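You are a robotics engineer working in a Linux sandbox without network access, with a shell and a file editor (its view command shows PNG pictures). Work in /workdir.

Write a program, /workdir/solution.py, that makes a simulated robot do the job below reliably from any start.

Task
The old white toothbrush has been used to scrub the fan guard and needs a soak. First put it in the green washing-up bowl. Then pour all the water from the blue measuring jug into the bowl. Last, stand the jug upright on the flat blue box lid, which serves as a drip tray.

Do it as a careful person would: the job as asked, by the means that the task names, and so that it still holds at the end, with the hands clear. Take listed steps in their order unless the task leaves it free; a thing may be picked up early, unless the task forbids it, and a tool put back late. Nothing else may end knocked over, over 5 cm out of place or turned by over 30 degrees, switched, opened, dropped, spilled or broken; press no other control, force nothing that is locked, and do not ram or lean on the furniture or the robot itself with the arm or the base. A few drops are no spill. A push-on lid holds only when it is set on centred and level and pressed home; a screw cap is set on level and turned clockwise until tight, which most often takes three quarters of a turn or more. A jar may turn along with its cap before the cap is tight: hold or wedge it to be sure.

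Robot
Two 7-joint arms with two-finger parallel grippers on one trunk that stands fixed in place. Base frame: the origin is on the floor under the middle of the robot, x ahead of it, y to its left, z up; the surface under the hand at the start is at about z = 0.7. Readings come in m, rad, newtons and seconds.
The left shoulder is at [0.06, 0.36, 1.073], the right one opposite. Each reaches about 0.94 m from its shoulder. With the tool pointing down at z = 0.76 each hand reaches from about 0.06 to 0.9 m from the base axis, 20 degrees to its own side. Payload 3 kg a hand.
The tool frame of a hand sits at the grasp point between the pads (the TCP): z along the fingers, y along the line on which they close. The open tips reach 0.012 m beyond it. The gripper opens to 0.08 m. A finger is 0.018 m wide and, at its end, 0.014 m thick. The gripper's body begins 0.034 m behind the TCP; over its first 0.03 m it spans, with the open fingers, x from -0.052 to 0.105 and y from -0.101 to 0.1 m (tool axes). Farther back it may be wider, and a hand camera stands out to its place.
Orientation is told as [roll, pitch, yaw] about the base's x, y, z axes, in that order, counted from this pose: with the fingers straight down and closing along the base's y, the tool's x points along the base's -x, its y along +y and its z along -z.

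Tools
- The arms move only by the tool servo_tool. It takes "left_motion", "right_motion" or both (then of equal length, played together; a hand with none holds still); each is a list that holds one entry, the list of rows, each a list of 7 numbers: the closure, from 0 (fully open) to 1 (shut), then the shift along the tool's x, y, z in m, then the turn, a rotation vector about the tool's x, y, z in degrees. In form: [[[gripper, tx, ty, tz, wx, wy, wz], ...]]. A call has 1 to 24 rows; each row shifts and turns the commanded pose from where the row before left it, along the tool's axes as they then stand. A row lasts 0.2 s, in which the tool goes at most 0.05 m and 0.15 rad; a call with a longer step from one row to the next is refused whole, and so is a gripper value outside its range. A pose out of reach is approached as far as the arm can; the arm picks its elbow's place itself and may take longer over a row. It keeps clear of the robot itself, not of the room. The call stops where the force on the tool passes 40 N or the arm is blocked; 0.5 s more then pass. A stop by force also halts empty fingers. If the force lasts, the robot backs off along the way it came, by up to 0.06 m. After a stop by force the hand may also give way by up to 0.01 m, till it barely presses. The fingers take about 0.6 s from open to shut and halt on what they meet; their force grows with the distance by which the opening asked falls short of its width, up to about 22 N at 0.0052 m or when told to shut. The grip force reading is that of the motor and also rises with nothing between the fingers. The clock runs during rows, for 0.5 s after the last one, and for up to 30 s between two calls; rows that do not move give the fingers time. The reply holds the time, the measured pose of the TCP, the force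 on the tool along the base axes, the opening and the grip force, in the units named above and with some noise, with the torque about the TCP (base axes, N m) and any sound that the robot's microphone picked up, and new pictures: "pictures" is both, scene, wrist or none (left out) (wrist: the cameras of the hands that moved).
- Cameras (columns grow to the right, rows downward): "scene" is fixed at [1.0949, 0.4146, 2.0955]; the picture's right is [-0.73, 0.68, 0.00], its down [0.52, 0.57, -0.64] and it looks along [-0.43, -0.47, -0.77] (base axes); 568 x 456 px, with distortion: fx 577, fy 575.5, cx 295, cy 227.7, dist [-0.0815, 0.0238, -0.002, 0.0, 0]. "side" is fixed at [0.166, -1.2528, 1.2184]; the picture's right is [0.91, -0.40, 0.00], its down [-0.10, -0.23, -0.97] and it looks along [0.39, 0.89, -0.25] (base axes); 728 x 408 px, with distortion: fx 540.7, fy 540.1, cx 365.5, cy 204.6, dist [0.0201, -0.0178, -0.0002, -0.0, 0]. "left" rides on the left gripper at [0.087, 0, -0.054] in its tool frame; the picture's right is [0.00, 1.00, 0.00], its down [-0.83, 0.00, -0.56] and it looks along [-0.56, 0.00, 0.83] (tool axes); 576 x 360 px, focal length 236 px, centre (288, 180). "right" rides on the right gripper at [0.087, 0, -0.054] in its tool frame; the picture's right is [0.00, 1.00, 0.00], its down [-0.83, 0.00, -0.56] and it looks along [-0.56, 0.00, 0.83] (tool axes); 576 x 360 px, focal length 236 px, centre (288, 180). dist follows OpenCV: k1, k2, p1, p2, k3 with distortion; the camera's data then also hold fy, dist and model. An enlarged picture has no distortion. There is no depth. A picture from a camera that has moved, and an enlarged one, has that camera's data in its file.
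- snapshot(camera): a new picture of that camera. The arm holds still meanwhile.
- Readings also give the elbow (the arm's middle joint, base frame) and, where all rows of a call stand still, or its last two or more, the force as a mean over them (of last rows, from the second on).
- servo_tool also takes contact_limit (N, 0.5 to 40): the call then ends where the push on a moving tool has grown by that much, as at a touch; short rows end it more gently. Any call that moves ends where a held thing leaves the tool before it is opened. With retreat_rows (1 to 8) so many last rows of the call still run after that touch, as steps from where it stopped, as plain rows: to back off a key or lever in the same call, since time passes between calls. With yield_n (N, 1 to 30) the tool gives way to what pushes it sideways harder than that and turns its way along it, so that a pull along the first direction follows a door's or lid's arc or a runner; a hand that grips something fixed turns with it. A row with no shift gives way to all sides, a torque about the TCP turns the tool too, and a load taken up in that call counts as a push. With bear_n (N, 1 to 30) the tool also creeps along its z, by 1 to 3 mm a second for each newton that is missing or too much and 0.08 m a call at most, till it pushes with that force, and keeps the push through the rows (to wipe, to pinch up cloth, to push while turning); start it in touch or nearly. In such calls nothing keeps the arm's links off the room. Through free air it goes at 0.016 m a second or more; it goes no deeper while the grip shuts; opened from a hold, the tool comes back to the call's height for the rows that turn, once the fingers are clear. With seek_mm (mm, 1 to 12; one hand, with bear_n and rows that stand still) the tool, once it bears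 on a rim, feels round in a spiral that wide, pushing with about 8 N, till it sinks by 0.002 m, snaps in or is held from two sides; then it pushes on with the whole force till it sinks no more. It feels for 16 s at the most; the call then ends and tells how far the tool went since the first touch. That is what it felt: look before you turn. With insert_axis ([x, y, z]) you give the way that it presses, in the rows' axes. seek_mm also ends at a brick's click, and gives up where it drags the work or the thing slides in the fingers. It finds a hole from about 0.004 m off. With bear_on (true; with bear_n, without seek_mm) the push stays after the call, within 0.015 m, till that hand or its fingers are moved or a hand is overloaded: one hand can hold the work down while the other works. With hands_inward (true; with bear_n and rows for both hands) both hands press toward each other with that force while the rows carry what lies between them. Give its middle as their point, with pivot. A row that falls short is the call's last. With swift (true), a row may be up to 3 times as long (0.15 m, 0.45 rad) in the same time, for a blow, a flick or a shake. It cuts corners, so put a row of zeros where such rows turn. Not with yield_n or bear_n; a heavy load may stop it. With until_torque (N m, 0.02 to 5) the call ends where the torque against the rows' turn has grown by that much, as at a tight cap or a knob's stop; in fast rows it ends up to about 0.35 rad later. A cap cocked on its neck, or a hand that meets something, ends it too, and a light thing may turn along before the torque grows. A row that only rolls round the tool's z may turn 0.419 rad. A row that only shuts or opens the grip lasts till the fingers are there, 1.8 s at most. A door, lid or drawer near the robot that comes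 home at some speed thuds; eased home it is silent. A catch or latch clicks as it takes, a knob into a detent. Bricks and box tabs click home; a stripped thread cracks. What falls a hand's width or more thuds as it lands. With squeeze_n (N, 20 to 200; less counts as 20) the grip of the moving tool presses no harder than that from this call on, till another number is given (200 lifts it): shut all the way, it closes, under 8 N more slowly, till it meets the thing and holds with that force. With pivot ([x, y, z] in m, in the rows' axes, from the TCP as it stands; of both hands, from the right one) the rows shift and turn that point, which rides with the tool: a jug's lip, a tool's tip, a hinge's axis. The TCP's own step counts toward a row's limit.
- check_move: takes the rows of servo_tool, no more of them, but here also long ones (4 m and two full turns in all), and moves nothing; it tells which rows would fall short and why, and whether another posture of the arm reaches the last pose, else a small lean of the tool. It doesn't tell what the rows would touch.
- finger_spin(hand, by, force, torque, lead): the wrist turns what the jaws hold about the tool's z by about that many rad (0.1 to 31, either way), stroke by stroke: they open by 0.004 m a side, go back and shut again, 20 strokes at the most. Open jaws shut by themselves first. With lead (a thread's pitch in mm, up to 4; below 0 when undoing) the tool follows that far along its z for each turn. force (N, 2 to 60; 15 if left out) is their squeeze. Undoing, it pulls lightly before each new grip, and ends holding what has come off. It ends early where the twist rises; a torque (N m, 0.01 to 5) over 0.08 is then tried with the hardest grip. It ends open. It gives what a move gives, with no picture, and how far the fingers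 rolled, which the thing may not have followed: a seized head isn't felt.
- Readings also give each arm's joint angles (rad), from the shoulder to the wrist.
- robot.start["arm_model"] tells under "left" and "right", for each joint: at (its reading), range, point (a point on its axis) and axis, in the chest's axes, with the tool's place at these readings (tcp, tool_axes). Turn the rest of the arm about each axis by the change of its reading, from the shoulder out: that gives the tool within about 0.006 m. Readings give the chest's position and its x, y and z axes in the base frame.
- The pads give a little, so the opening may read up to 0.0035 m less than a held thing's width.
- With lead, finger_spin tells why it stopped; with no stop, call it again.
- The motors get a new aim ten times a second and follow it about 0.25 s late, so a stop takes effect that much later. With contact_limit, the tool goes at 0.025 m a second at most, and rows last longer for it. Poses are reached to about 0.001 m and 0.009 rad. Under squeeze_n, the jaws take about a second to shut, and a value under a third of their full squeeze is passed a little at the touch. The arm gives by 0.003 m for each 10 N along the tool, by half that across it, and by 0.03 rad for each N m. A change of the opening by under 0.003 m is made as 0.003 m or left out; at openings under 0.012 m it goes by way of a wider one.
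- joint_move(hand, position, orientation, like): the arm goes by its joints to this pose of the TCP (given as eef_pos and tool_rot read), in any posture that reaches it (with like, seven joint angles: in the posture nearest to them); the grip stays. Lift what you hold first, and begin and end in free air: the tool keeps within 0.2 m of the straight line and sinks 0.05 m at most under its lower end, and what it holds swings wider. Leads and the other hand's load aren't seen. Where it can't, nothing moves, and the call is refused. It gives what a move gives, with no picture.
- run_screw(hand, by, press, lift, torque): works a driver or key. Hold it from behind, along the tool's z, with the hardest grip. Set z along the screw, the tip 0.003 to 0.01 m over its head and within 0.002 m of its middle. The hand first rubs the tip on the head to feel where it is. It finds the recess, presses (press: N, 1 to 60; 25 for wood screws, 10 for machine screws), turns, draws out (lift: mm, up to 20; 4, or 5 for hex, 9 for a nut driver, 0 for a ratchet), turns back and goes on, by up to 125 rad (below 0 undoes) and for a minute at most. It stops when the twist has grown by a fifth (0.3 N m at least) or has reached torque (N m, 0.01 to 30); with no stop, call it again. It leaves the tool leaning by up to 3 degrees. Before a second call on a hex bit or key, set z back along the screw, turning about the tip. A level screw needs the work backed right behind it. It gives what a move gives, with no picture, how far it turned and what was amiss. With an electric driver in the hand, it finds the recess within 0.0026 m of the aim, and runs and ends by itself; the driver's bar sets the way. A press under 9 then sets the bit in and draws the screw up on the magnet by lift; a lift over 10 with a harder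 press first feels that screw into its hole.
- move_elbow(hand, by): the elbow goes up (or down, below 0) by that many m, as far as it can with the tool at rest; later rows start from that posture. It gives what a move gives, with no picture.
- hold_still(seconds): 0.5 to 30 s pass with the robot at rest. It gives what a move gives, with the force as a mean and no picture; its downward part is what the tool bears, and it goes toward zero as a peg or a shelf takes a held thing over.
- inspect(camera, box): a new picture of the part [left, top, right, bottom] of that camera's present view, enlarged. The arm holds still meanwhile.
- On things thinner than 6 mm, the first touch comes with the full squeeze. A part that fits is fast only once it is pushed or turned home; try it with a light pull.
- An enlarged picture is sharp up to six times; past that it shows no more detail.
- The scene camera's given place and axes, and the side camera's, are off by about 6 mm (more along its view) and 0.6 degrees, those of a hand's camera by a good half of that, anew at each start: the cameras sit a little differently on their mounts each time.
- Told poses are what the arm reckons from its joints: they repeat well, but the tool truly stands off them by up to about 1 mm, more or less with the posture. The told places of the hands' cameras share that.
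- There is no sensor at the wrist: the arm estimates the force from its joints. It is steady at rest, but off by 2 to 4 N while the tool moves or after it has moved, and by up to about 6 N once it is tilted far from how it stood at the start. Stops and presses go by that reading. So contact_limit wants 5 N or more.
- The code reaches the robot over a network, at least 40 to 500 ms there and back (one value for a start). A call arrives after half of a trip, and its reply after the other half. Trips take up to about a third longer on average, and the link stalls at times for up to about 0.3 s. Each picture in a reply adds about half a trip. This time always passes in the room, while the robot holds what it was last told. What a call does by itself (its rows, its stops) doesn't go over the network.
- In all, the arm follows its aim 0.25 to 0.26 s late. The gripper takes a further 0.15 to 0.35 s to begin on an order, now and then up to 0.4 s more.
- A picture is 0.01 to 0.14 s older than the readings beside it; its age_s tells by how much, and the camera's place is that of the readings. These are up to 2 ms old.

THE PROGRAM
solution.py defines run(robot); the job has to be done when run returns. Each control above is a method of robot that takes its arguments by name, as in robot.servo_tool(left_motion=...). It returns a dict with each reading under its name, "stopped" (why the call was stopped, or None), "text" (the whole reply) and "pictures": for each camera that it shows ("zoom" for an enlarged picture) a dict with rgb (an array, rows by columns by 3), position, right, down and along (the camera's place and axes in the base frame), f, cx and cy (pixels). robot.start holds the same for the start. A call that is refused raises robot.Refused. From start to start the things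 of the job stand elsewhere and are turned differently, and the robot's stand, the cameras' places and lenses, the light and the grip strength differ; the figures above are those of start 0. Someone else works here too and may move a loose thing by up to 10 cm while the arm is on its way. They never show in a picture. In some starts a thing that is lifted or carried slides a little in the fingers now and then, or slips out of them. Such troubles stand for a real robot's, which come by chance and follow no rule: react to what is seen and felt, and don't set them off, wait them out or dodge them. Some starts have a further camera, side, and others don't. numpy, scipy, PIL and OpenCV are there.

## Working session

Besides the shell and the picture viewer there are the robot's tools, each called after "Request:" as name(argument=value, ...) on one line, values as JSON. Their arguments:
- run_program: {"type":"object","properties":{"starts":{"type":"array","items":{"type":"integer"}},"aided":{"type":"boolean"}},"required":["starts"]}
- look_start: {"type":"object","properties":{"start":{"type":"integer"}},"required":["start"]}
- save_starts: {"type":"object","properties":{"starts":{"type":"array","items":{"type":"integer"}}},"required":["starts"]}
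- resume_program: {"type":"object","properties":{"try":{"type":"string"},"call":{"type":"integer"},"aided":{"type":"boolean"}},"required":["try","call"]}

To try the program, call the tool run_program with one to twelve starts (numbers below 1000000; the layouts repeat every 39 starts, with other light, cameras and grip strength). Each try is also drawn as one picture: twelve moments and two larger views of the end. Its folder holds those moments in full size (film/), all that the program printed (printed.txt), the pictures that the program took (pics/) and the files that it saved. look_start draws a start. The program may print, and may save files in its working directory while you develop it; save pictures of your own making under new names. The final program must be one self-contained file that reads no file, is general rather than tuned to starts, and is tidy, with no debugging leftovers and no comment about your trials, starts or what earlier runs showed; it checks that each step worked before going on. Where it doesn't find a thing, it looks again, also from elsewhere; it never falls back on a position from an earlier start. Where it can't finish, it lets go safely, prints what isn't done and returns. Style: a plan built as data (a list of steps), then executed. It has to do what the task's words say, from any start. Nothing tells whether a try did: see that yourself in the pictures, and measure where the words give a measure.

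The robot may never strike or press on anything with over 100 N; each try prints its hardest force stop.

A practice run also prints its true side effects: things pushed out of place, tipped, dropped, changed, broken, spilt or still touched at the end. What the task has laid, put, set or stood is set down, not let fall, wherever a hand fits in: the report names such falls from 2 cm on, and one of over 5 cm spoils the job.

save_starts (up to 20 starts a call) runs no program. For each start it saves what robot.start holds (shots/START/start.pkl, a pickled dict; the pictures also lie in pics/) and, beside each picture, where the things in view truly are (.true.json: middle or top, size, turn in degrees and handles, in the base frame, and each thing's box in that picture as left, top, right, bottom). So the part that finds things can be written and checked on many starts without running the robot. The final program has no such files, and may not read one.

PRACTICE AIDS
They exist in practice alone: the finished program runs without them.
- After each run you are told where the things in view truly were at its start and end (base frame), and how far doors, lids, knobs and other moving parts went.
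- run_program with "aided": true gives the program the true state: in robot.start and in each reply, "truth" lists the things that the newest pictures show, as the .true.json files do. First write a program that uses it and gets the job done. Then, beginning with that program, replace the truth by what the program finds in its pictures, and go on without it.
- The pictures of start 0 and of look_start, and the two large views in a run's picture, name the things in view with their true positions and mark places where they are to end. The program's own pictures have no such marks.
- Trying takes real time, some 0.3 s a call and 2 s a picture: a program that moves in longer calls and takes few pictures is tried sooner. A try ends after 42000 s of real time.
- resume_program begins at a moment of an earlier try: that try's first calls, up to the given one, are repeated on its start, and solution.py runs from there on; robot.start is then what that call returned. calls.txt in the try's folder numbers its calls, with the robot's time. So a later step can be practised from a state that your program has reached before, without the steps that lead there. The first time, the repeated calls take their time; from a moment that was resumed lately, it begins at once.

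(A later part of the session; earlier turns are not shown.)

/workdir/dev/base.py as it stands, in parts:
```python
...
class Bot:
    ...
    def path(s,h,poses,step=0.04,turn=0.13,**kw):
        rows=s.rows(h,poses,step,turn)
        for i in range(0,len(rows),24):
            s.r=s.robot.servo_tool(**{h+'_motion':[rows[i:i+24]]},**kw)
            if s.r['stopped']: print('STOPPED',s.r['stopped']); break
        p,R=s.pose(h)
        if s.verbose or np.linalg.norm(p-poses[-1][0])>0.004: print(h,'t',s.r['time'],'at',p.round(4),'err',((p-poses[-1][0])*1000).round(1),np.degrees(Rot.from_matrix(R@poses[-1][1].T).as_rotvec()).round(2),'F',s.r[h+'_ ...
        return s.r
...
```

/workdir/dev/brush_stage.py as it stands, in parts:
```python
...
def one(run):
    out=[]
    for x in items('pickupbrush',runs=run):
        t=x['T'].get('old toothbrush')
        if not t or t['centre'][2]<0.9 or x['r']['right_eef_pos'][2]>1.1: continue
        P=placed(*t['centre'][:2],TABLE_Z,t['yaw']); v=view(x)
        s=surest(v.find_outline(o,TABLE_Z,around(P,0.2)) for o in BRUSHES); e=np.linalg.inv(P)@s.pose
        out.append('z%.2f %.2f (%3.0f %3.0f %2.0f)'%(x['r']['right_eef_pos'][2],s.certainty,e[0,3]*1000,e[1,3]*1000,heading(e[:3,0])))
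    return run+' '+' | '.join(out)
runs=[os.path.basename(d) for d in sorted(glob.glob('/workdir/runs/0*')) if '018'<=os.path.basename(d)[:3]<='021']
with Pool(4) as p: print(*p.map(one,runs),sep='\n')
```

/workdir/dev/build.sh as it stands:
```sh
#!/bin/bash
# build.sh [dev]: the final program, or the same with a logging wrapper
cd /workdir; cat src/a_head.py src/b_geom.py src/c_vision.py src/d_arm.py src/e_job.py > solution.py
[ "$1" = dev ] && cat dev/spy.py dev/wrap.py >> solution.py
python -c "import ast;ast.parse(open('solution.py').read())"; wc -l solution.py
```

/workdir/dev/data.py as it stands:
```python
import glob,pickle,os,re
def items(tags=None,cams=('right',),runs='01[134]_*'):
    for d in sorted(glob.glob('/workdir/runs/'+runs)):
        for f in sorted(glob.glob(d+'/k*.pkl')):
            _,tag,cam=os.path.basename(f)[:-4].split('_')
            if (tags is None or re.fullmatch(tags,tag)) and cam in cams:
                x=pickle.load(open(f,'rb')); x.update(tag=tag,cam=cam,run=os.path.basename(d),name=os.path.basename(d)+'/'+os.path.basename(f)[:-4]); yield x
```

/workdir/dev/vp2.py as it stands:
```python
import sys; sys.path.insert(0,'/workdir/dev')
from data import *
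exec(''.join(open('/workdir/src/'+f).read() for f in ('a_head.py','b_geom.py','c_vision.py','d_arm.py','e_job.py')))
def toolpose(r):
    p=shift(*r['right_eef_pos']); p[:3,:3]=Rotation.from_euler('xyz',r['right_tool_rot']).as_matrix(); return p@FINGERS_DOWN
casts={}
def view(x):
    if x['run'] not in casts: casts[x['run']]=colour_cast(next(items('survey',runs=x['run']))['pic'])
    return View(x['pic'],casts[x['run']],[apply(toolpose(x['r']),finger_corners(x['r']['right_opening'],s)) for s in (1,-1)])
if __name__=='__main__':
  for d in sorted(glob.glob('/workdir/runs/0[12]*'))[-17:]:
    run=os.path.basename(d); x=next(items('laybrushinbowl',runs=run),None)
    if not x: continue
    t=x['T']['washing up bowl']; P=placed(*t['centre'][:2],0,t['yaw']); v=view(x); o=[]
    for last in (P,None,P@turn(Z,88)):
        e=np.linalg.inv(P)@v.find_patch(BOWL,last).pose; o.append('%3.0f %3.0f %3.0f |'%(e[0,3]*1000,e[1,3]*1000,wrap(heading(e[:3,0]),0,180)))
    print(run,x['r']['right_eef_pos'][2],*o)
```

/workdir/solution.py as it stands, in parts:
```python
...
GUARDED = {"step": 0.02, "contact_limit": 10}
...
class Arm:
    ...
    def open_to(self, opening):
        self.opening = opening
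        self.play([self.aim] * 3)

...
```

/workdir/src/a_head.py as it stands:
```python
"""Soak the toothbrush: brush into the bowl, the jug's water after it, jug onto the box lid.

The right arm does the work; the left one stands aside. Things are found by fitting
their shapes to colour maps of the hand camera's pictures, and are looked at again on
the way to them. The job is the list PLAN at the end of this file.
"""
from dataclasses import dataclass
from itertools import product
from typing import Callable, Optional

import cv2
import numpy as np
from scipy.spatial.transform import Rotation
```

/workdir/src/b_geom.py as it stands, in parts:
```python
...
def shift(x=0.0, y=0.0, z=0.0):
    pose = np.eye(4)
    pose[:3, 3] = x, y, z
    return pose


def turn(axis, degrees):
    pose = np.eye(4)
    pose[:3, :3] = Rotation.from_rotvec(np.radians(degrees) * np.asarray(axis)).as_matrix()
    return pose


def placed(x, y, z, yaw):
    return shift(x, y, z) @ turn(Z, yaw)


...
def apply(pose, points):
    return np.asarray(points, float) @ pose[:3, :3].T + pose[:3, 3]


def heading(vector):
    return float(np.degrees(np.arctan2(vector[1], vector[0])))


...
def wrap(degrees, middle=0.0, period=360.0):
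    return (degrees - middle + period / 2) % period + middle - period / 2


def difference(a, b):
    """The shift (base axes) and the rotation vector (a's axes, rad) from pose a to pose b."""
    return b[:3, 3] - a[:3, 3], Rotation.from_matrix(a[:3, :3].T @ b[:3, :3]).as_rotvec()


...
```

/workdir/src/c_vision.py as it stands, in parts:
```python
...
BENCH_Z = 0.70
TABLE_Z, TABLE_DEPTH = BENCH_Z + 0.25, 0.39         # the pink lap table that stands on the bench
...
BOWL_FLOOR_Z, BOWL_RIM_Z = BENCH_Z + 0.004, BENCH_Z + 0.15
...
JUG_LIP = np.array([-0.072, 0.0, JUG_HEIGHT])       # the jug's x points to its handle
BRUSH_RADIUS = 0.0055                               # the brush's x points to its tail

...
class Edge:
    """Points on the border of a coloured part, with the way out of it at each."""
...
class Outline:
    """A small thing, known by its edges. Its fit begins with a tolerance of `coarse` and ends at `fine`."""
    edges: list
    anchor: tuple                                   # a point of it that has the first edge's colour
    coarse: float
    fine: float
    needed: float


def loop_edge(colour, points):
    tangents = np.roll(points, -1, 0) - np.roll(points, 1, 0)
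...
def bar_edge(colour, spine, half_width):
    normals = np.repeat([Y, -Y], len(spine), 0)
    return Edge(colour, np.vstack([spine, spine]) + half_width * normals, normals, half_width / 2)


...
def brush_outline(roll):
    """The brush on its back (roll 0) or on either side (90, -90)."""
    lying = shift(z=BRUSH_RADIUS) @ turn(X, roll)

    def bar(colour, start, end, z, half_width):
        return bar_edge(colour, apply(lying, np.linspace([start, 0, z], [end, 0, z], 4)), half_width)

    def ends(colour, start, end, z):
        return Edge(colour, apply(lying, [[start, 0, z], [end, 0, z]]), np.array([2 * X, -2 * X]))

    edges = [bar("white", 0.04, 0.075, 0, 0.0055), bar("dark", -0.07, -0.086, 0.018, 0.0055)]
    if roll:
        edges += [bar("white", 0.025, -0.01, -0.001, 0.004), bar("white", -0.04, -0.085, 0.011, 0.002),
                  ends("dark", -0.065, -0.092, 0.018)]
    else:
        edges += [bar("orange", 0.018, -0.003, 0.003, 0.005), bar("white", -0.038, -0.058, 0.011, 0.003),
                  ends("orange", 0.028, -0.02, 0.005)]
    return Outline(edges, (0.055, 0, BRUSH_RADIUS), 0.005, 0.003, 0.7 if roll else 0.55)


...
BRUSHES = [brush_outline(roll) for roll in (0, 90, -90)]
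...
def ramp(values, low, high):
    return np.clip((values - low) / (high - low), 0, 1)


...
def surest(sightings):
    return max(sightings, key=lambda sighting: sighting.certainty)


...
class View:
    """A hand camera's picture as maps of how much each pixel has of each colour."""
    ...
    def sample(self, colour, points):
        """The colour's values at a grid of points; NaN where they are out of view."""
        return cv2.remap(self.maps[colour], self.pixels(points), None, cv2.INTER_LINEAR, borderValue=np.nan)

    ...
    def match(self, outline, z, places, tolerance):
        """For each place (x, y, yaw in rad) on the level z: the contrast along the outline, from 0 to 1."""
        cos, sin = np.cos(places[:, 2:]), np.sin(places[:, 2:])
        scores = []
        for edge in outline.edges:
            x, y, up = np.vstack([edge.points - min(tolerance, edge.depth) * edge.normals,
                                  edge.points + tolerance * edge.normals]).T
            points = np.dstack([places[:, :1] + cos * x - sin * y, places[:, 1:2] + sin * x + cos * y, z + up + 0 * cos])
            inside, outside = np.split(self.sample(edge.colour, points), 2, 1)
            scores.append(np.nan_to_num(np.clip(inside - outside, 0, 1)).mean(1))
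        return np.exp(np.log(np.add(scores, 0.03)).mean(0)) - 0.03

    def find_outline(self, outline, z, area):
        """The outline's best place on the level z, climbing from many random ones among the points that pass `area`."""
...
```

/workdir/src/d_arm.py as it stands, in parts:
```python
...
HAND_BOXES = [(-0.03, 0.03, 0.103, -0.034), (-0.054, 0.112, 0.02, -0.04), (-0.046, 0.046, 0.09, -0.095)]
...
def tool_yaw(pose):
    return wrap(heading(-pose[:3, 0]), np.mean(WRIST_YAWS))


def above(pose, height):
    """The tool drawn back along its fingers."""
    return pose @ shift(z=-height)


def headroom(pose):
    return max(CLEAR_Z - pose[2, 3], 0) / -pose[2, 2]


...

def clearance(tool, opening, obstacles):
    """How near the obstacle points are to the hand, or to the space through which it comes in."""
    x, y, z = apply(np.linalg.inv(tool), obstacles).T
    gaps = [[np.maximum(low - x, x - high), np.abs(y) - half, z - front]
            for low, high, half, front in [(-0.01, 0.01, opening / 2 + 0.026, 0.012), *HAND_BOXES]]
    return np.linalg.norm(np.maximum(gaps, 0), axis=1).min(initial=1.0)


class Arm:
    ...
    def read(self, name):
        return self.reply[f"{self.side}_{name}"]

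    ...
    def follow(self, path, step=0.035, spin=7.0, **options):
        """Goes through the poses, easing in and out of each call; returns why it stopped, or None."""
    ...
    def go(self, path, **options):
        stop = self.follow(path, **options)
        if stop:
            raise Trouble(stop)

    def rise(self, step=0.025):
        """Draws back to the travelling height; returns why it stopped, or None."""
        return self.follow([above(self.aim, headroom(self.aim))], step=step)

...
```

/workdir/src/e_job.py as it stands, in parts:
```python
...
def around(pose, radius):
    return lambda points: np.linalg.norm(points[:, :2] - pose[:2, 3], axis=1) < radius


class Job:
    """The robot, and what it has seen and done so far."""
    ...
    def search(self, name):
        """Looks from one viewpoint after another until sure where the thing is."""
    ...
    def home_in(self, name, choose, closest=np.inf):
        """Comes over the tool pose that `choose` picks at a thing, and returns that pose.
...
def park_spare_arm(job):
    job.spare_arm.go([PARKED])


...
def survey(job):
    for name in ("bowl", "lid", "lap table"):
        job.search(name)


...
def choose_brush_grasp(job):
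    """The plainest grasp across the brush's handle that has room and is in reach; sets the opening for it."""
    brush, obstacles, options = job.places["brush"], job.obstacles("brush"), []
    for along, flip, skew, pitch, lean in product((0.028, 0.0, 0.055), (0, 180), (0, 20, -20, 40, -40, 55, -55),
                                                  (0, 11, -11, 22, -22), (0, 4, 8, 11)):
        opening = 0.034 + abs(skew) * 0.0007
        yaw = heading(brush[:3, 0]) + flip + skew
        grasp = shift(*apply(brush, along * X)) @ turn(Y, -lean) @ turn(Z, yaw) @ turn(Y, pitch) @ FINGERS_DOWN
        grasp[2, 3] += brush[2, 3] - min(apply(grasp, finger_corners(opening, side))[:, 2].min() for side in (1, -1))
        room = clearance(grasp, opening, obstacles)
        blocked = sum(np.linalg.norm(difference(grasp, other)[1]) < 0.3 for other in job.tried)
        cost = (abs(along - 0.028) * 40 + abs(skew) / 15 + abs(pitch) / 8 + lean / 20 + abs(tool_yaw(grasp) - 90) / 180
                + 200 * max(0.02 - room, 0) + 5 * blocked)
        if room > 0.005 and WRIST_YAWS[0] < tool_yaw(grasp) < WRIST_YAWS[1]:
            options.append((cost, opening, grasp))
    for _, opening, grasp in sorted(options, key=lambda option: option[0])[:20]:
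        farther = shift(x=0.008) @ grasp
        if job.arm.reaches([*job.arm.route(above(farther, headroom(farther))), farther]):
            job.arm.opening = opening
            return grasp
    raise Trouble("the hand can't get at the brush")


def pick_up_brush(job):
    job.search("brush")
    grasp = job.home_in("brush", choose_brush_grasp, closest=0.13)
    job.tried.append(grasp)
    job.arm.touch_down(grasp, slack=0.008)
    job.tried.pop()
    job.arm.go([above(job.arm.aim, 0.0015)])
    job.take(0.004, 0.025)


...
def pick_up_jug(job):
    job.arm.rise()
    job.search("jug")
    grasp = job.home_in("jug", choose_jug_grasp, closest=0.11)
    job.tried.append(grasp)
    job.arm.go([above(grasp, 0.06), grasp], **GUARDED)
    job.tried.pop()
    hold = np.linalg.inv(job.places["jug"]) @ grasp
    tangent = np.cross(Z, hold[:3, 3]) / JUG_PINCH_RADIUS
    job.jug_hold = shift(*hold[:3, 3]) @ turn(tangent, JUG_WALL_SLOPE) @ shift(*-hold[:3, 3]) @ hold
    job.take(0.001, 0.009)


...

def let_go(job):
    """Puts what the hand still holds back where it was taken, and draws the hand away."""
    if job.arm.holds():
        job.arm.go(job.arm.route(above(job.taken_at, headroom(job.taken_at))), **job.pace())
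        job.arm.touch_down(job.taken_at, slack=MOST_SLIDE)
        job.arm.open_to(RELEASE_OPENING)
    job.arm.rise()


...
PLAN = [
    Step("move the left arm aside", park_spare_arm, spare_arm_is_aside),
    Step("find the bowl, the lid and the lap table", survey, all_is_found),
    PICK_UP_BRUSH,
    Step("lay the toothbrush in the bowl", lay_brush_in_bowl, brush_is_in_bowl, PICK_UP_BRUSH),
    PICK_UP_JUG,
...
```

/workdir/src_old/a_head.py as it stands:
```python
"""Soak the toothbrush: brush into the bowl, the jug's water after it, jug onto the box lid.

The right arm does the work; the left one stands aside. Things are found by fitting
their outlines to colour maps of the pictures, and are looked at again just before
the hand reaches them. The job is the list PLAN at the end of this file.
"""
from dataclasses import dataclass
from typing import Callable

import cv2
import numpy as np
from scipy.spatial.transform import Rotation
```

View /workdir/dev/m1.png

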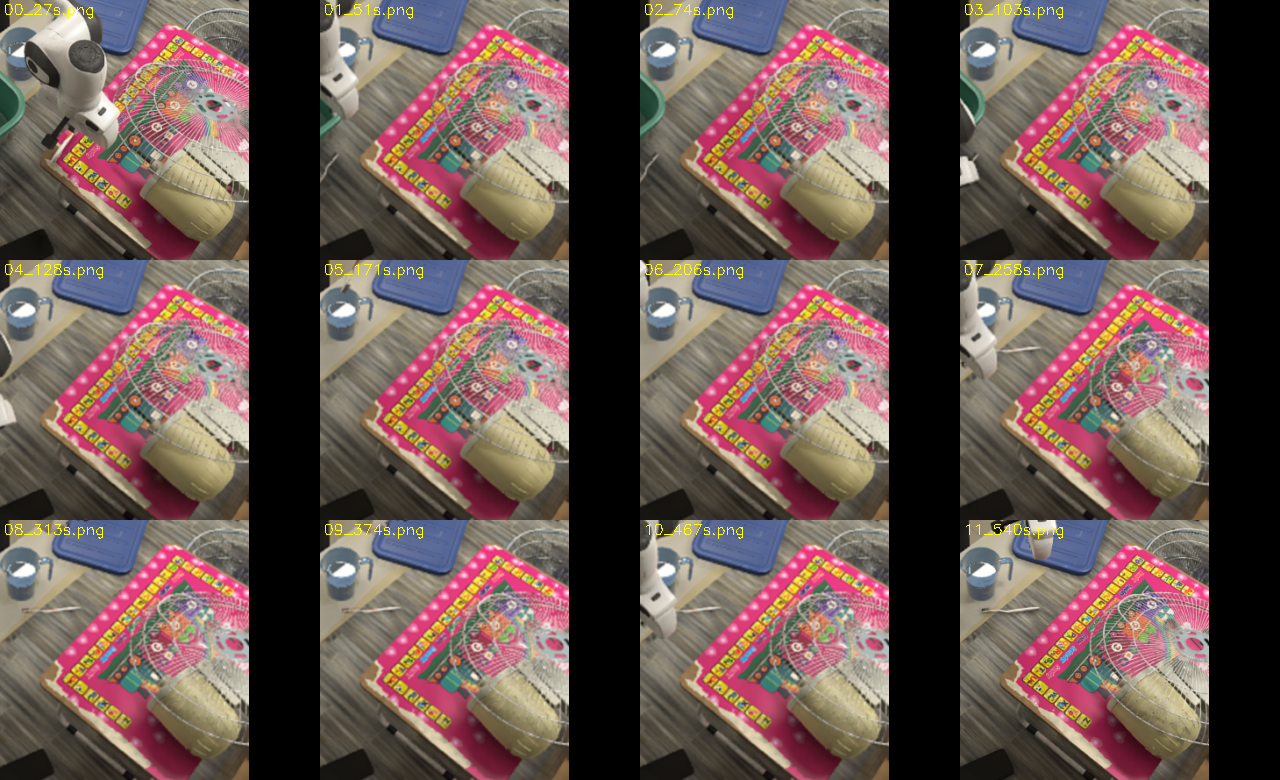

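```bash
cd /workdir && nproc && cat > dev/brush_fp.py <<'E'
import sys,os; os.environ['OMP_NUM_THREADS']='1'; sys.path.insert(0,'/workdir/dev')
from vp2 import *
from multiprocessing import Pool
cv2.setNumThreads(1)
def outline(roll,n,extra):
    lying = shift(z=BRUSH_RADIUS) @ turn(X, roll)
    def bar(colour, start, end, z, half_width, z2=None):
        return bar_edge(colour, apply(lying, np.linspace([start, 0, z], [end, 0, z if z2 is None else z2], n)), half_width)
    def ends(colour, start, end, z):
        return Edge(colour, apply(lying, [[start, 0, z], [end, 0, z]]), np.array([2 * X, -2 * X]))
    edges = [bar("white", 0.04, 0.075, 0, 0.0055), bar("dark", -0.07, -0.086, 0.018, 0.0055)]
    if roll:
        edges += [bar("white", 0.025, -0.01, -0.001, 0.004), bar("white", -0.04, -0.085, 0.011, 0.002), ends("dark", -0.065, -0.092, 0.018)]
        if extra: edges += [bar("white", -0.02, -0.034, 0.002, 0.003, 0.009)]
    else:
        edges += [bar("orange", 0.018, -0.003, 0.003, 0.005), bar("white", -0.038, -0.058, 0.011, 0.003), ends("orange", 0.028, -0.02, 0.005)]
    return Outline(edges, (0.055, 0, BRUSH_RADIUS), 0.005, 0.003, 1.0)
def matcher(top,geo):
    def match(self, outline, z, places, tolerance):
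        cos, sin = np.cos(places[:, 2:]), np.sin(places[:, 2:]); scores = []
        for edge in outline.edges:
            x, y, up = np.vstack([edge.points - min(tolerance, edge.depth) * edge.normals, edge.points + tolerance * edge.normals]).T
            points = np.dstack([places[:, :1] + cos * x - sin * y, places[:, 1:2] + sin * x + cos * y, z + up + 0 * cos])
            inside, outside = np.split(self.sample(edge.colour, points), 2, 1)
            c=np.nan_to_num(np.clip((inside - outside)/top, 0, 1))
            scores.append(np.exp(np.log(c+geo).mean(1))-geo if geo else c.mean(1))
        return np.exp(np.log(np.add(scores, 0.03)).mean(0)) - 0.03
    return match
VAR={'now':(4,0,1,0),'n8':(8,0,1,0),'n8x':(8,1,1,0),'n8x.6':(8,1,.6,0),'n8x.6g':(8,1,.6,.1),'n8x.4g':(8,1,.4,.1)}
D=[]
for run,ks in (('022_start8',[3,4,5,6,7,8,9,10,11,50,65]),('023_start8',[11,12,13,14,16,17,18,20,23,24,25,26,27,28,29,31,32,34,35,42,43,44,65])):
    for x in items('pickupbrush',runs=run):
        if int(x['name'].split('/k')[1].split('_')[0]) in ks: D.append(x)
for x in items('brushisinbowl',runs='02[01]_*'): D.append(x)
for d in sorted(glob.glob('/workdir/runs/021_*')): D.append(next(items('pickupbrush',runs=os.path.basename(d))))
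def one(i):
    x=D[i]; v=view(x); t=x['T']['old toothbrush']; P=placed(*t['centre'][:2],0,t['yaw']); z=t['centre'][2]
    lvl=TABLE_Z if 0.94<z<0.98 else BOWL_FLOOR_Z if x['tag']=='brushisinbowl' else BENCH_Z if z<0.8 else None
    tx=0.95 if 'start8' in x['run'] else t['centre'][0]+0.152
    edge=lambda p:p[:,0]-(tx-0.195); far=lambda p:~around(P,0.13)(p)
    o={}
    for name,(n,e,top,geo) in VAR.items():
        View.match=matcher(top,geo); Os=[outline(r,n,e) for r in (0,90,-90)]
        f=lambda Os,z,a:max(v.find_outline(O,z,a).certainty for O in Os)
        Os1=Os[:1] if t['tilt']<30 else Os[1:]
        tr=f(Os1,lvl,around(P@shift(0.055),0.03)) if lvl else 0
        if x['tag']=='brushisinbowl': o[name]=(tr,0,0,0); continue
        ta=lambda p:far(p)&(np.abs(edge(p)-0.05)<0.08)&(np.abs(p[:,1]+0.2)<0.38); be=lambda p:far(p)&(np.abs(p[:,:2]-[0.6,-0.2])<[0.45,0.7]).all(1)&(edge(p)<0.06)
        o[name]=(tr,f(Os[1:],TABLE_Z,ta),f(Os[1:],BENCH_Z,be),max(f(Os[:1],TABLE_Z,ta),f(Os[:1],BENCH_Z,be)))
    return x['name'][:22],t['tilt'],o
if __name__=='__main__':
    with Pool(os.cpu_count()) as p: R=p.map(one,range(len(D)),1)
    pickle.dump(R,open('/tmp/R.pkl','wb'))
    print(' '*26,*['%-12s'%n for n in VAR])
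    for n,tilt,o in R: print('%-22s %3d'%(n,tilt),*['%2.0f %2.0f %2.0f %2.0f|'%tuple(100*np.array(o[k])) for k in VAR])
E
time timeout 570 python dev/brush_fp.py
```

```text
2
                           now          n8           n8x          n8x.6        n8x.6g       n8x.4g      
022_start8/k03_pickupb  90 88 67 59 51| 88 67 58 48| 83 66 56 48| 87 73 74 58| 82 55 63 38| 92 56 73 44|
022_start8/k04_pickupb  90 84 62 68 34| 84 62 70 27| 86 62 65 27| 93 72 76 34| 91 49 60 27| 91 56 70 40|
022_start8/k05_pickupb  90 53 81 69 55| 56 78 72 43| 58 79 74 43| 64 84 85 61| 47 69 75 46| 53 78 82 54|
022_start8/k06_pickupb  90  0 65 71 49|  0 67 72 50|  0 65 74 50|  0 81 83 70|  0 68 72 55|  0 74 84 64|
022_start8/k07_pickupb  90  0 63 63 38|  0 58 57 42|  0 65 59 42|  0 72 71 50|  0 51 62 35|  0 71 73 43|
022_start8/k08_pickupb  90  0 78 66 42|  0 79 64 46|  0 74 62 46|  0 86 81 57|  0 78 69 33|  0 85 76 39|
022_start8/k09_pickupb  90 47 78 57 48| 49 71 54 47| 40 75 54 47| 50 78 65 63| 35 64 51 43| 40 65 56 41|
022_start8/k10_pickupb  90 97 55 69 38| 98 54 72 28| 98 54 68 28| 100 58 80 31| 100 40 71 27| 100 43 80 39|
022_start8/k11_pickupb  90 95  0 55 21| 96  0 58 20| 92  0 52 20| 96  0 59 23| 94 -0 46 17| 99 -0 51 17|
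022_start8/k50_pickupb  90 44 79 69 51| 50 76 71 44| 49 78 74 44| 52 81 86 63| 45 51 79 45| 49 57 83 51|
022_start8/k65_pickupb  90 55 68 78 69| 51 73 78 68| 55 73 72 68| 62 80 89 72| 43 65 85 55| 46 70 96 59|
023_start8/k11_pickupb  90 97  0 59 15| 98  0 58 16| 95  0 51 16| 96  0 62 19| 97  0 41 12| 76  0 54 20|
023_start8/k12_pickupb  90  0 60 57 42|  0 62 56 44|  0 67 54 44|  0 74 79 53|  0 61 62 29|  0 68 59 38|
023_start8/k13_pickupb  90  0 64 67 42|  0 63 67 50|  0 63 58 50|  0 70 66 59|  0 61 55 41|  0 73 68 49|
023_start8/k14_pickupb  90  0 60 71 43|  0 61 72 41|  0 54 74 41|  0 61 86 63|  0 53 77 48|  0 58 76 53|
023_start8/k16_pickupb  90  0 72 71 37|  0 64 70 44|  0 69 65 44|  0 80 71 57|  0 67 53 37|  0 74 57 30|
023_start8/k17_pickupb  90  0 72 69 40|  0 72 66 41|  0 68 69 41|  0 81 80 59|  0 62 69 50|  0 67 74 53|
023_start8/k18_pickupb  90  0 70 61 49|  0 72 62 49|  0 72 64 49|  0 74 70 65|  0 59 60 44|  0 64 68 44|
023_start8/k20_pickupb  90  0 61 60 41|  0 54 63 35|  0 63 54 35|  0 74 66 55|  0 65 55 39|  0 76 69 46|
023_start8/k23_pickupb  90  0 71 71 38|  0 62 71 37|  0 68 63 37|  0 77 70 48|  0 64 54 31|  0 69 56 32|
023_start8/k24_pickupb  90  0 70 69 47|  0 69 65 44|  0 66 65 44|  0 77 81 61|  0 65 71 37|  0 71 76 42|
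023_start8/k25_pickupb  90  0 77 61 42|  0 74 62 45|  0 75 62 45|  0 83 69 57|  0 68 59 41|  0 70 67 46|
023_start8/k26_pickupb  90 50 72 84 56| 51 71 81 56| 53 70 78 56| 66 77 93 64| 51 60 89 43| 55 72 95 53|
023_start8/k27_pickupb  90  0 77 65 58|  0 66 62 51|  0 71 64 51|  0 73 73 59|  0 51 61 46|  0 47 74 51|
023_start8/k28_pickupb  90 29 71 54 53| 28 68 54 47| 24 70 58 47| 37 82 75 59| 26 69 60 38| 41 71 66 38|
023_start8/k29_pickupb  90 76 64 69 31| 78 60 69 28| 78 61 55 28| 93 77 67 35| 92 66 56 23| 98 73 68 32|
023_start8/k31_pickupb  90 91 68 66 35| 91 68 71 33| 92 73 71 33| 98 81 81 49| 98 68 70 32| 100 72 81 36|
023_start8/k32_pickupb  90 87 72 69 34| 88 67 69 36| 89 72 65 36| 98 68 74 48| 97 60 63 32| 99 67 77 42|
023_start8/k34_pickupb  90 91 68 62 51| 92 70 62 51| 94 67 62 51| 100 75 71 62| 100 55 62 50| 100 63 74 56|
023_start8/k35_pickupb  90 64 73 58 43| 70 70 59 26| 68 56 57 26| 77 68 69 34| 58 56 57 22| 61 60 65 25|
023_start8/k42_pickupb  90 89 62 66 51| 91 64 66 49| 91 66 64 49| 99 74 71 61| 99 63 60 45| 99 66 68 57|
023_start8/k43_pickupb  90 71 63 57 34| 71 53 58 45| 76 66 57 45| 82 73 69 59| 65 59 60 37| 73 63 64 42|
023_start8/k44_pickupb  90 51  0 54 14| 53  0 52 14| 38  0 50 14| 63  0 63 16| 42  0 43 12| 48  0 46 13|
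023_start8/k65_pickupb  90 59 61 57 43| 56 57 57 40| 59 60 57 40| 71 70 69 50| 52 54 58 17| 56 60 68 39|
020_start56/k08_brushi   0 100  0  0  0| 100  0  0  0| 100  0  0  0| 100  0  0  0| 100  0  0  0| 100  0  0  0|
020_start57/k11_brushi   0 98  0  0  0| 99  0  0  0| 99  0  0  0| 100  0  0  0| 100  0  0  0| 100  0  0  0|
020_start58/k08_brushi   0 100  0  0  0| 100  0  0  0| 100  0  0  0| 100  0  0  0| 100  0  0  0| 100  0  0  0|
020_start64/k08_brushi   0 97  0  0  0| 97  0  0  0| 97  0  0  0| 100  0  0  0| 100  0  0  0| 100  0  0  0|
020_start65/k11_brushi   0 99  0  0  0| 98  0  0  0| 98  0  0  0| 100  0  0  0| 100  0  0  0| 100  0  0  0|
020_start66/k08_brushi   0 100  0  0  0| 100  0  0  0| 100  0  0  0| 100  0  0  0| 100  0  0  0| 100  0  0  0|
020_start68/k08_brushi   0 96  0  0  0| 97  0  0  0| 97  0  0  0| 99  0  0  0| 99  0  0  0| 100  0  0  0|
020_start69/k08_brushi   0 99  0  0  0| 99  0  0  0| 99  0  0  0| 100  0  0  0| 100  0  0  0| 100  0  0  0|
020_start70/k08_brushi   0 100  0  0  0| 100  0  0  0| 100  0  0  0| 100  0  0  0| 100  0  0  0| 100  0  0  0|
020_start71/k08_brushi   0 99  0  0  0| 99  0  0  0| 99  0  0  0| 100  0  0  0| 100  0  0  0| 100  0  0  0|
021_start62/k07_brushi   0 96  0  0  0| 98  0  0  0| 98  0  0  0| 100  0  0  0| 99  0  0  0| 100  0  0  0|
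021_start63/k08_brushi   0 99  0  0  0| 99  0  0  0| 99  0  0  0| 100  0  0  0| 100  0  0  0| 100  0  0  0|
021_start69/k07_brushi   0 94  0  0  0| 96  0  0  0| 96  0  0  0| 97  0  0  0| 94  0  0  0| 97  0  0  0|
021_start72/k07_brushi   0 95  0  0  0| 95  0  0  0| 95  0  0  0| 97  0  0  0| 94  0  0  0| 100  0  0  0|
021_start73/k07_brushi   0 95  0  0  0| 96  0  0  0| 96  0  0  0| 100  0  0  0| 100  0  0  0| 100  0  0  0|
021_start74/k07_brushi   0 99  0  0  0| 97  0  0  0| 97  0  0  0| 99  0  0  0| 99  0  0  0| 99  0  0  0|
021_start75/k07_brushi   0 99  0  0  0| 99  0  0  0| 99  0  0  0| 100  0  0  0| 100  0  0  0| 100  0  0  0|
021_start76/k07_brushi   0 100  0  0  0| 100  0  0  0| 100  0  0  0| 100  0  0  0| 100  0  0  0| 100  0  0  0|
021_start77/k07_brushi   0 96  0  0  0| 97  0  0  0| 97  0  0  0| 100  0  0  0| 100  0  0  0| 100  0  0  0|
021_start62/k03_pickup   0 93 67 69 39| 92 65 70 43| 92 70 72 43| 98 83 84 54| 96 51 74 37| 99 75 77 52|
021_start63/k03_pickup   0 93 77 59 39| 93 74 56 42| 93 74 55 42| 99 83 67 54| 97 73 55 36| 97 81 56 53|
021_start69/k03_pickup   0 94 79 52 34| 95 79 52 30| 95 77 46 30| 99 82 72 39| 99 74 67 32| 100 78 74 35|
021_start72/k03_pickup   0 95 74 55 47| 96 78 55 37| 96 76 57 37| 99 85 78 41| 97 73 66 43| 98 77 74 51|
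021_start73/k03_pickup   0 97 78 52 44| 97 76 52 42| 97 71 51 42| 99 83 72 59| 98 72 63 48| 98 76 72 57|
021_start74/k03_pickup   0 94 79 57 48| 94 74 64 49| 94 75 65 49| 98 81 76 65| 96 71 61 55| 98 75 65 59|
021_start75/k03_pickup   0 95 77 53 44| 96 80 54 44| 96 71 47 44| 99 82 63 55| 99 69 53 44| 100 73 73 51|
021_start76/k03_pickup   0 97 77 55 34| 97 78 56 42| 97 76 54 42| 99 83 67 51| 98 69 50 35| 99 78 59 48|
021_start77/k03_pickup   0 84 71 49 44| 85 72 49 46| 85 72 53 46| 96 81 74 61| 97 69 66 43| 100 80 75 50|
real	8m54.450s
user	15m50.794s
sys	1m19.947s
```

```bash
cd /workdir && cp -r src src_021 && python - <<'E'
def sub(p,*pairs):
    s=open(p).read()
    for a,b in pairs:
        assert s.count(a)==1,(p,a); s=s.replace(a,b)
    open(p,'w').write(s)
sub('src/c_vision.py',
('''BRUSH_RADIUS = 0.0055                               # the brush's x points to its tail''',
 '''BRUSH_LENGTH, BRUSH_RADIUS = 0.19, 0.0055           # the brush's x points to its tail'''),
('''    fine: float
    needed: float
''','''    fine: float
    needed: float
    full_contrast: float = 1.0
    leniency: float = 1.0                           # the less, the more a gap in an edge counts against it
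'''),
('''    def bar(colour, start, end, z, half_width):
        return bar_edge(colour, apply(lying, np.linspace([start, 0, z], [end, 0, z], 4)), half_width)
''','''    def bar(colour, start, end, z, half_width, climb=0.0):
        return bar_edge(colour, apply(lying, np.linspace([start, 0, z], [end, 0, z + climb], 8)), half_width)
'''),
('''        edges += [bar("white", 0.025, -0.01, -0.001, 0.004), bar("white", -0.04, -0.085, 0.011, 0.002),
                  ends("dark", -0.065, -0.092, 0.018)]''',
 '''        edges += [bar("white", 0.025, -0.01, -0.001, 0.004), bar("white", -0.02, -0.034, 0.002, 0.003, 0.007),
                  bar("white", -0.04, -0.085, 0.011, 0.002), ends("dark", -0.065, -0.092, 0.018)]'''),
('''0.005, 0.003, 0.7 if roll else 0.55)''','''0.005, 0.003, 0.85 if roll else 0.65, 0.6, 0.3)'''),
('''            scores.append(np.nan_to_num(np.clip(inside - outside, 0, 1)).mean(1))
''','''            contrast = np.nan_to_num(ramp(inside - outside, 0, outline.full_contrast))
            scores.append((contrast ** outline.leniency).mean(1) ** (1 / outline.leniency))
'''))
sub('src/d_arm.py',
('''def clearance(tool, opening, obstacles):
    """How near the obstacle points are to the hand, or to the space through which it comes in."""''',
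 '''def clearance(tool, opening, obstacles, *load):
    """How near the obstacle points are to the hand and its load, or to the space through which they come and go."""'''),
('''*HAND_BOXES]]''','''*HAND_BOXES, *load]]'''),
('''        """Draws back to the travelling height; returns why it stopped, or None."""
        return self.follow([above(self.aim, headroom(self.aim))], step=step)''',
 '''        """Draws back to the travelling height; returns why it stopped well short of it, or None."""
        stop = self.follow([above(self.aim, headroom(self.aim))], step=step)
        return stop if headroom(self.pose) > 0.03 else None'''))
sub('src/e_job.py',
('''    for along, flip, skew, pitch, lean in product((0.028, 0.0, 0.055), (0, 180), (0, 20, -20, 40, -40, 55, -55),
                                                  (0, 11, -11, 22, -22), (0, 4, 8, 11)):''',
 '''    for (along, flip), skew, pitch, lean in product([(0.028, 0), (0.0, 0), (0.055, 0), (0.0, 180), (-0.02, 180)],
                                                    (0, 20, -20, 40, -40, 55, -55), (0, 11, -11, 22, -22), (0, 4, 8, 11)):'''),
('''        room = clearance(grasp, opening, obstacles)
        blocked = sum(np.linalg.norm(difference(grasp, other)[1]) < 0.3''',
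 '''        # The closing fingers swing the brush into line with the tool's x, so it needs room there.
        middle = along if flip else -along
        room = clearance(grasp, opening, obstacles, (middle - BRUSH_LENGTH / 2, middle + BRUSH_LENGTH / 2, 0.008, 0.012))
        blocked = sum(np.linalg.norm(difference(grasp, other)[1]) < 0.3'''),
('''    job.search("brush")
    grasp = job.home_in("brush", choose_brush_grasp, closest=0.13)
''','''    let_go(job)
    job.search("brush")
    if job.places["brush"][2, 3] < TABLE_Z:
        job.search("jug")
    grasp = job.home_in("brush", choose_brush_grasp)
'''),
('''    job.arm.rise()
    job.search("jug")
''','''    let_go(job)
    job.search("jug")
'''))
E
cat > dev/brush_fp2.py <<'E'
import sys,os; os.environ['OMP_NUM_THREADS']='1'; sys.path.insert(0,'/workdir/dev')
from vp2 import *
from multiprocessing import Pool
import time
cv2.setNumThreads(1)
D=[]
for run,ks in (('022_start8',[3,4,5,6,8,10,50,65]),('023_start8',[14,17,25,26,27,29,31,32,34])):
    for x in items('pickupbrush',runs=run):
        if int(x['name'].split('/k')[1].split('_')[0]) in ks: D.append(x)
N=len(D)
for d in sorted(glob.glob('/workdir/runs/0*')):
    r=os.path.basename(d)
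    if '018'<=r[:3]<='021': D+=[x for x in items('pickupbrush|brushisinbowl',runs=r) if x['tag']=='brushisinbowl' or x['r']['right_eef_pos'][2]>1.04]
def one(i):
    x=D[i]; v=view(x); t=x['T']['old toothbrush']; P=placed(*t['centre'][:2],0,t['yaw']); z=t['centre'][2]
    lvl=TABLE_Z if 0.94<z<0.98 else BOWL_FLOOR_Z if x['tag']=='brushisinbowl' else BENCH_Z if z<0.8 else None
    f=lambda Os,z,a:surest(v.find_outline(O,z,a) for O in Os)
    if i>=N:
        t0=time.process_time(); s=f(BRUSHES,lvl,around(P,0.2)); e=np.linalg.inv(P)@s.pose
        return x['run'],'%s %.2f (%2.0f %2.0f %2.0f)'%('B' if lvl<0.9 else 'z%.1f'%x['r']['right_eef_pos'][2],s.certainty,e[0,3]*1000,e[1,3]*1000,heading(e[:3,0]))
    edge=lambda p:p[:,0]-0.755; far=lambda p:~around(P,0.13)(p)
    ta=lambda p:far(p)&(np.abs(edge(p)-0.05)<0.08)&(np.abs(p[:,1]+0.2)<0.38); be=lambda p:far(p)&(np.abs(p[:,:2]-[0.6,-0.2])<[0.45,0.7]).all(1)&(edge(p)<0.06)
    return x['name'][:15],'true %.2f false table %.2f bench %.2f'%(f(BRUSHES,lvl,around(P,0.1)).certainty if lvl else 0,f(BRUSHES,TABLE_Z,ta).certainty,f(BRUSHES,BENCH_Z,be).certainty)
if __name__=='__main__':
    with Pool(2) as p: R=p.map(one,range(len(D)),1)
    o={}
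    for k,s in R: o.setdefault(k,[]).append(s)
    for k in o: print(k,' | '.join(o[k]))
E
time timeout 570 python dev/brush_fp2.py
```

```text
022_start8/k03_ true 0.94 false table 0.48 bench 0.67
022_start8/k04_ true 1.07 false table 0.60 bench 0.69
022_start8/k05_ true 0.48 false table 0.82 bench 0.88
022_start8/k06_ true 0.48 false table 0.74 bench 0.86
022_start8/k08_ true 0.57 false table 0.88 bench 0.76
022_start8/k10_ true 1.18 false table 0.25 bench 0.77
022_start8/k50_ true 0.48 false table 0.56 bench 0.88
022_start8/k65_ true 0.58 false table 0.73 bench 1.05
023_start8/k14_ true 0.00 false table 0.55 bench 0.76
023_start8/k17_ true 0.00 false table 0.68 bench 0.72
023_start8/k25_ true 0.00 false table 0.62 bench 0.61
023_start8/k26_ true 0.60 false table 0.74 bench 1.04
023_start8/k27_ true 0.00 false table 0.55 bench 0.71
023_start8/k29_ true 1.09 false table 0.70 bench 0.60
023_start8/k31_ true 1.16 false table 0.71 bench 0.82
023_start8/k32_ true 1.14 false table 0.68 bench 0.74
023_start8/k34_ true 1.17 false table 0.59 bench 0.74
018_start11 z1.2 1.50 ( 3 -3 -0) | z1.1 1.54 ( 5  2  2) | B 1.53 ( 5  0 -0)
018_start21 z1.2 1.47 ( 0  1 -0) | z1.1 1.53 (-2 -0 -1) | B 1.54 (-0  0 -1)
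018_start8 z1.2 1.50 (-4 -2  1) | z1.1 1.54 ( 2 -4  1) | B 1.54 ( 2 -6 -0)
019_start15 z1.2 1.53 ( 4 -1  0) | z1.1 1.54 ( 1  3  0) | B 1.52 (-2  4 -1)
019_start6 z1.2 1.51 ( 4  1 -2) | z1.1 1.54 ( 3  2 -0) | B 1.54 ( 2  1 -1)
020_start56 z1.2 1.47 (-4  0 -1) | z1.1 1.54 (-3  1 -1) | B 1.54 ( 2 -1 -0)
020_start57 z1.2 1.52 ( 2 -7 -1) | z1.1 1.53 ( 5  3 -1) | z1.2 1.50 ( 2 -8 -0) | z1.1 1.54 ( 7  3  0) | B 1.54 ( 8  4 -1)
020_start58 z1.2 1.49 ( 1 -5 -1) | z1.1 1.54 ( 0  2 -0) | B 1.54 ( 3  2  1)
020_start62 z1.2 1.50 (-0 -1 -0) | z1.1 1.54 ( 0  1 -1)
020_start63 z1.2 1.49 ( 1  8  1) | z1.1 1.54 (-8 -1 -0)
020_start64 z1.2 1.50 (-2 -3  0) | z1.1 1.54 (-1 -1 -1) | B 1.53 ( 2 -2  1)
020_start65 z1.2 1.47 ( 5  1  0) | z1.1 1.54 (-3  1 -0) | z1.2 1.48 ( 5  1  2) | z1.1 1.53 ( 2  1  0) | B 1.54 (-3  3  1)
020_start66 z1.2 1.54 ( 1 -3  0) | z1.1 1.54 ( 2  3  2) | B 1.54 ( 3  3  2)
020_start68 z1.2 1.50 ( 5 -5 -0) | z1.1 1.54 ( 4  3 -0) | B 1.52 ( 4  3 -0)
020_start69 z1.2 1.52 (-1 -7 -0) | z1.1 1.54 ( 7 -2  0) | B 1.54 ( 5 -1  0)
020_start70 z1.2 1.47 ( 6 -4  0) | z1.1 1.53 ( 3  1 -0) | B 1.54 ( 1  3 -1)
020_start71 z1.2 1.53 ( 1 -4 -1) | z1.1 1.54 ( 3 -1 -1) | B 1.54 ( 5 -3 -2)
021_start62 z1.2 1.50 (-0 -1  0) | z1.1 1.51 ( 1  0 -1) | B 1.54 ( 3  0 -2)
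021_start63 z1.2 1.49 ( 1  8  1) | z1.1 1.54 (-6 -1 -1) | B 1.54 (-1 -1 -1)
021_start69 z1.2 1.52 (-1 -7 -0) | z1.1 1.54 ( 4  0 -0) | B 1.45 ( 6 -3 -1)
021_start72 z1.2 1.50 ( 1 -5  1) | z1.1 1.54 ( 3  3 -0) | B 1.43 ( 6  2  2)
021_start73 z1.2 1.51 (-7  5 -1) | z1.1 1.54 (-5 -5  1) | B 1.54 (-5 -4 -1)
021_start74 z1.2 1.49 ( 3 -3  1) | z1.1 1.54 (-1  3  0) | B 1.52 ( 5  2  1)
021_start75 z1.2 1.53 ( 4  1 -0) | z1.1 1.54 (-2  4 -1) | B 1.54 (-1  4 -1)
021_start76 z1.2 1.51 (-1  2  0) | z1.1 1.54 (-3 -1 -1) | B 1.54 (-0 -1  1)
021_start77 z1.2 1.49 (-0 -7 -0) | z1.1 1.53 ( 7 -0 -1) | B 1.53 ( 7 -1 -2)
real	2m11.430s
user	3m56.584s
sys	0m21.224s
```

```bash
cd /workdir && cat > dev/brush_choice.py <<'E'
import sys; sys.path.insert(0,'/workdir/dev')
from vp2 import *
class A:
    opening=0
    def reaches(s,p): return True
    def route(s,t): return [t]
def choose(brush,bowl,jug,lid,table):
    j=Job.__new__(Job); j.arm=A(); j.tried=[]; j.places={'brush':brush,'bowl':bowl,'jug':jug,'lid':lid,'lap table':table}
    try: g=choose_brush_grasp(j)
    except Trouble as t: return None
    b=np.linalg.inv(brush)@g
    return 'along %.3f skew %.0f tilt %.0f yaw %.0f'%(b[0,3],wrap(heading(b[:3,0]),0),np.degrees(np.arccos(min(1,-g[2,2]))),tool_yaw(g))
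T=placed(0.95,-0.2,0,4); B=placed(.462,-.53,0,87); J=placed(.445,-.21,.7,57); L=placed(.439,.178,0,115)
print(choose(placed(.798,-.392,.95,-85),B,J,L,T))
print(choose(placed(.668,-.555,.7,-83),B,J,L,T))
print(choose(placed(.556,-.219,.7,55),placed(.336,-.55,0,94),J,L,T))
r=np.random.default_rng(0)
for k in range(14):
    p=(r.uniform(.64,.78),r.uniform(-.6,-.25),.7,r.normal(-85,35)); print(np.round(p,2),choose(placed(*p),B,J,L,T))
E
time python dev/brush_choice.py
```

```text
along 0.028 skew -180 tilt 0 yaw -85
None
along 0.055 skew 178 tilt 19 yaw 53
[  0.73  -0.51   0.7  -62.59] along 0.055 skew -179 tilt 20 yaw -61
[  0.64  -0.32   0.7  -72.34] along 0.000 skew 0 tilt 22 yaw 108
[   0.72   -0.34    0.7  -109.63] along -0.020 skew 51 tilt 30 yaw 121
[  0.77  -0.31   0.7  -83.55] along 0.000 skew -128 tilt 32 yaw -31
[   0.76   -0.59    0.7  -128.61] along -0.000 skew 0 tilt 11 yaw 51
[  0.66  -0.3    0.7  -96.07] along 0.000 skew -180 tilt 8 yaw -96
[  0.68  -0.45   0.7  -89.5 ] None
[  0.66  -0.37   0.7  -72.7 ] None
[   0.73   -0.47    0.7  -111.02] None
[  0.78  -0.36   0.7  -77.29] along 0.000 skew 55 tilt 22 yaw 158
[  0.74  -0.46   0.7  -90.57] along 0.028 skew -180 tilt 22 yaw -91
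[  0.74  -0.42   0.7  -72.56] None
[  0.71  -0.29   0.7  -57.56] along 0.000 skew -4 tilt 29 yaw 118
[  0.69  -0.4    0.7  -32.01] None
real	0m2.363s
user	0m2.492s
sys	0m0.048s
```

```bash
cd /workdir && sed -i 's/yaw = heading(brush\[:3, 0\]) + flip + skew/yaw = heading(-brush[:3, 0]) + flip + skew/' src/e_job.py && python dev/brush_choice.py
```

```text
along 0.028 skew 0 tilt 0 yaw 95
None
None
[  0.73  -0.51   0.7  -62.59] along 0.055 skew -0 tilt 22 yaw 117
[  0.64  -0.32   0.7  -72.34] along 0.000 skew 0 tilt 22 yaw 108
[   0.72   -0.34    0.7  -109.63] along -0.020 skew -129 tilt 30 yaw -59
[  0.77  -0.31   0.7  -83.55] along 0.000 skew -128 tilt 32 yaw -31
[   0.76   -0.59    0.7  -128.61] along 0.028 skew -20 tilt 0 yaw 31
[  0.66  -0.3    0.7  -96.07] along 0.000 skew -180 tilt 8 yaw -96
[  0.68  -0.45   0.7  -89.5 ] None
[  0.66  -0.37   0.7  -72.7 ] None
[   0.73   -0.47    0.7  -111.02] None
[  0.78  -0.36   0.7  -77.29] along 0.000 skew 55 tilt 22 yaw 158
[  0.74  -0.46   0.7  -90.57] along 0.028 skew 0 tilt 22 yaw 89
[  0.74  -0.42   0.7  -72.56] None
[  0.71  -0.29   0.7  -57.56] along 0.000 skew -4 tilt 29 yaw 118
[  0.69  -0.4    0.7  -32.01] None
```

```bash
cd /workdir && dev/build.sh dev && cat >> solution.py <<'E'

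_run2=run
def run(robot):
    job=Job(robot); park_spare_arm(job); survey(job); job.search("jug"); pick_up_brush(job)
    x=job.places['lap table'][0,3]-0.95
    want=placed(0.68+x,-0.36,0.7,-65) if job.places['jug'][0,3]<0.39 else placed(0.71+x,-0.33,0.7,-120)
    job.places['brush']=want; g=choose_brush_grasp(job); job.arm.opening=0
    job.arm.go(job.arm.route(above(g,headroom(g)))); job.arm.follow([above(g,0.035)],**GUARDED); job.arm.open_to(0.05); job.arm.rise()
    r=robot.snapshot(camera='right'); robot.start={**robot.start,**r}
    print('laid',[(t['centre'],t['yaw'],t['tilt']) for t in r['truth'] if t['name']=='old toothbrush'],r['time'])
    del PLAN[4:]
    _run2(robot)
E
```

```text
855 solution.py
```

Request:
run_program(starts=[69,72], aided=true)

```text
start 69: the program crashed; ended at 68 s after 26 calls; force stops 0; side effects: old toothbrush was let fall 3 cm into its place; picture: runs/025_start69/film.png
truly, at the start (base frame, m): old toothbrush middle [0.798, -0.441, 0.963], turned -85.0 degrees; washing up bowl middle [0.47, -0.63, 0.775], turned -90.0 degrees; measuring jug middle [0.374, -0.326, 0.772], turned -102.0 degrees; box lid middle [0.392, 0.148, 0.712], turned 91.0 degrees; fifth rim clip of the small front guard middle [0.755, 0.096, 0.779], turned to 70.0 degrees (shut 0.0, open 70.0)
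truly, at the end (base frame, m): old toothbrush middle [0.664, -0.321, 0.706], turned -53.0 degrees; washing up bowl middle [0.47, -0.63, 0.775], turned -90.0 degrees; measuring jug middle [0.374, -0.326, 0.772], turned -102.0 degrees; box lid middle [0.392, 0.148, 0.712], turned 91.0 degrees; motor shaft middle [0.952, -0.402, 1.02], turned to 0.0 degrees (shut 0.0, open 360.0); folding lap table middle [0.95, -0.25, 0.932], turned -86.0 degrees; large white rear guard middle [1.006, -0.221, 1.048], turned -67.0 degrees; green pull ring middle [0.974, -0.124, 0.954], turned -58.0 degrees
truly, parts that move: fifth rim clip of the small front guard turns from 0 (shut) to 70 (open) degrees: 70 at the start, 70 to 70 on the way, 70 at the end; motor shaft turns from 0 (shut) to 360 (open) degrees: 0 at the start, 0 to 0 on the way, 0 at the end; right leg of the lap table turns from 0 (shut) to 97 (open) degrees: -0 at the start, -0 to -0 on the way, -0 at the end; left leg of the lap table turns from 0 (shut) to 97 (open) degrees: -0 at the start, -0 to -0 on the way, -0 at the end
Traceback (most recent call last):
  File "solution.py", line 865, in run
    print('laid',[(t['centre'],t['yaw'],t['tilt']) for t in r['truth'] if t['name']=='old toothbrush'],r['time'])
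                                                                                                       ~^^^^^^^^
KeyError: 'time'

start 72: the program crashed; ended at 76 s after 26 calls; force stops 0; side effects: none; picture: runs/025_start72/film.png
truly, at the start (base frame, m): old toothbrush middle [0.798, -0.441, 0.963], turned -85.0 degrees; washing up bowl middle [0.47, -0.63, 0.775], turned -90.0 degrees; measuring jug middle [0.404, -0.338, 0.772], turned -78.0 degrees; box lid middle [0.464, 0.111, 0.712], turned -102.0 degrees
truly, at the end (base frame, m): old toothbrush middle [0.74, -0.332, 0.706], turned -130.0 degrees; washing up bowl middle [0.47, -0.63, 0.775], turned -90.0 degrees; measuring jug middle [0.404, -0.338, 0.772], turned -78.0 degrees; box lid middle [0.464, 0.111, 0.712], turned -102.0 degrees; motor shaft middle [0.952, -0.402, 1.02], turned to 0.0 degrees (shut 0.0, open 360.0); folding lap table middle [0.95, -0.25, 0.932], turned -86.0 degrees
truly, parts that move: motor shaft turns from 0 (shut) to 360 (open) degrees: 0 at the start, 0 to 0 on the way, 0 at the end; right leg of the lap table turns from 0 (shut) to 97 (open) degrees: -0 at the start, -0 to -0 on the way, -0 at the end; fourth rim clip of the large front guard turns from 0 (shut) to 70 (open) degrees: 70 at the start, 70 to 70 on the way, 70 at the end; left leg of the lap table turns from 0 (shut) to 97 (open) degrees: -0 at the start, -0 to -0 on the way, -0 at the end; fifth rim clip of the small front guard turns from 0 (shut) to 70 (open) degrees: 70 at the start, 70 to 70 on the way, 70 at the end
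Traceback (most recent call last):
  File "solution.py", line 865, in run
    print('laid',[(t['centre'],t['yaw'],t['tilt']) for t in r['truth'] if t['name']=='old toothbrush'],r['time'])
                                                                                                       ~^^^^^^^^
KeyError: 'time'
```

```bash
cd /workdir && dev/build.sh dev && tail -3 runs/025_start69/calls.txt runs/025_start72/calls.txt 2>/dev/null || (tail -n3 runs/025_start69/calls.txt; tail -n3 runs/025_start72/calls.txt)
```

```text
855 solution.py
24 63.5 s servo_tool
25 67.3 s servo_tool
26 67.5 s snapshot
24 71.0 s servo_tool
25 75.4 s servo_tool
26 75.8 s snapshot
```

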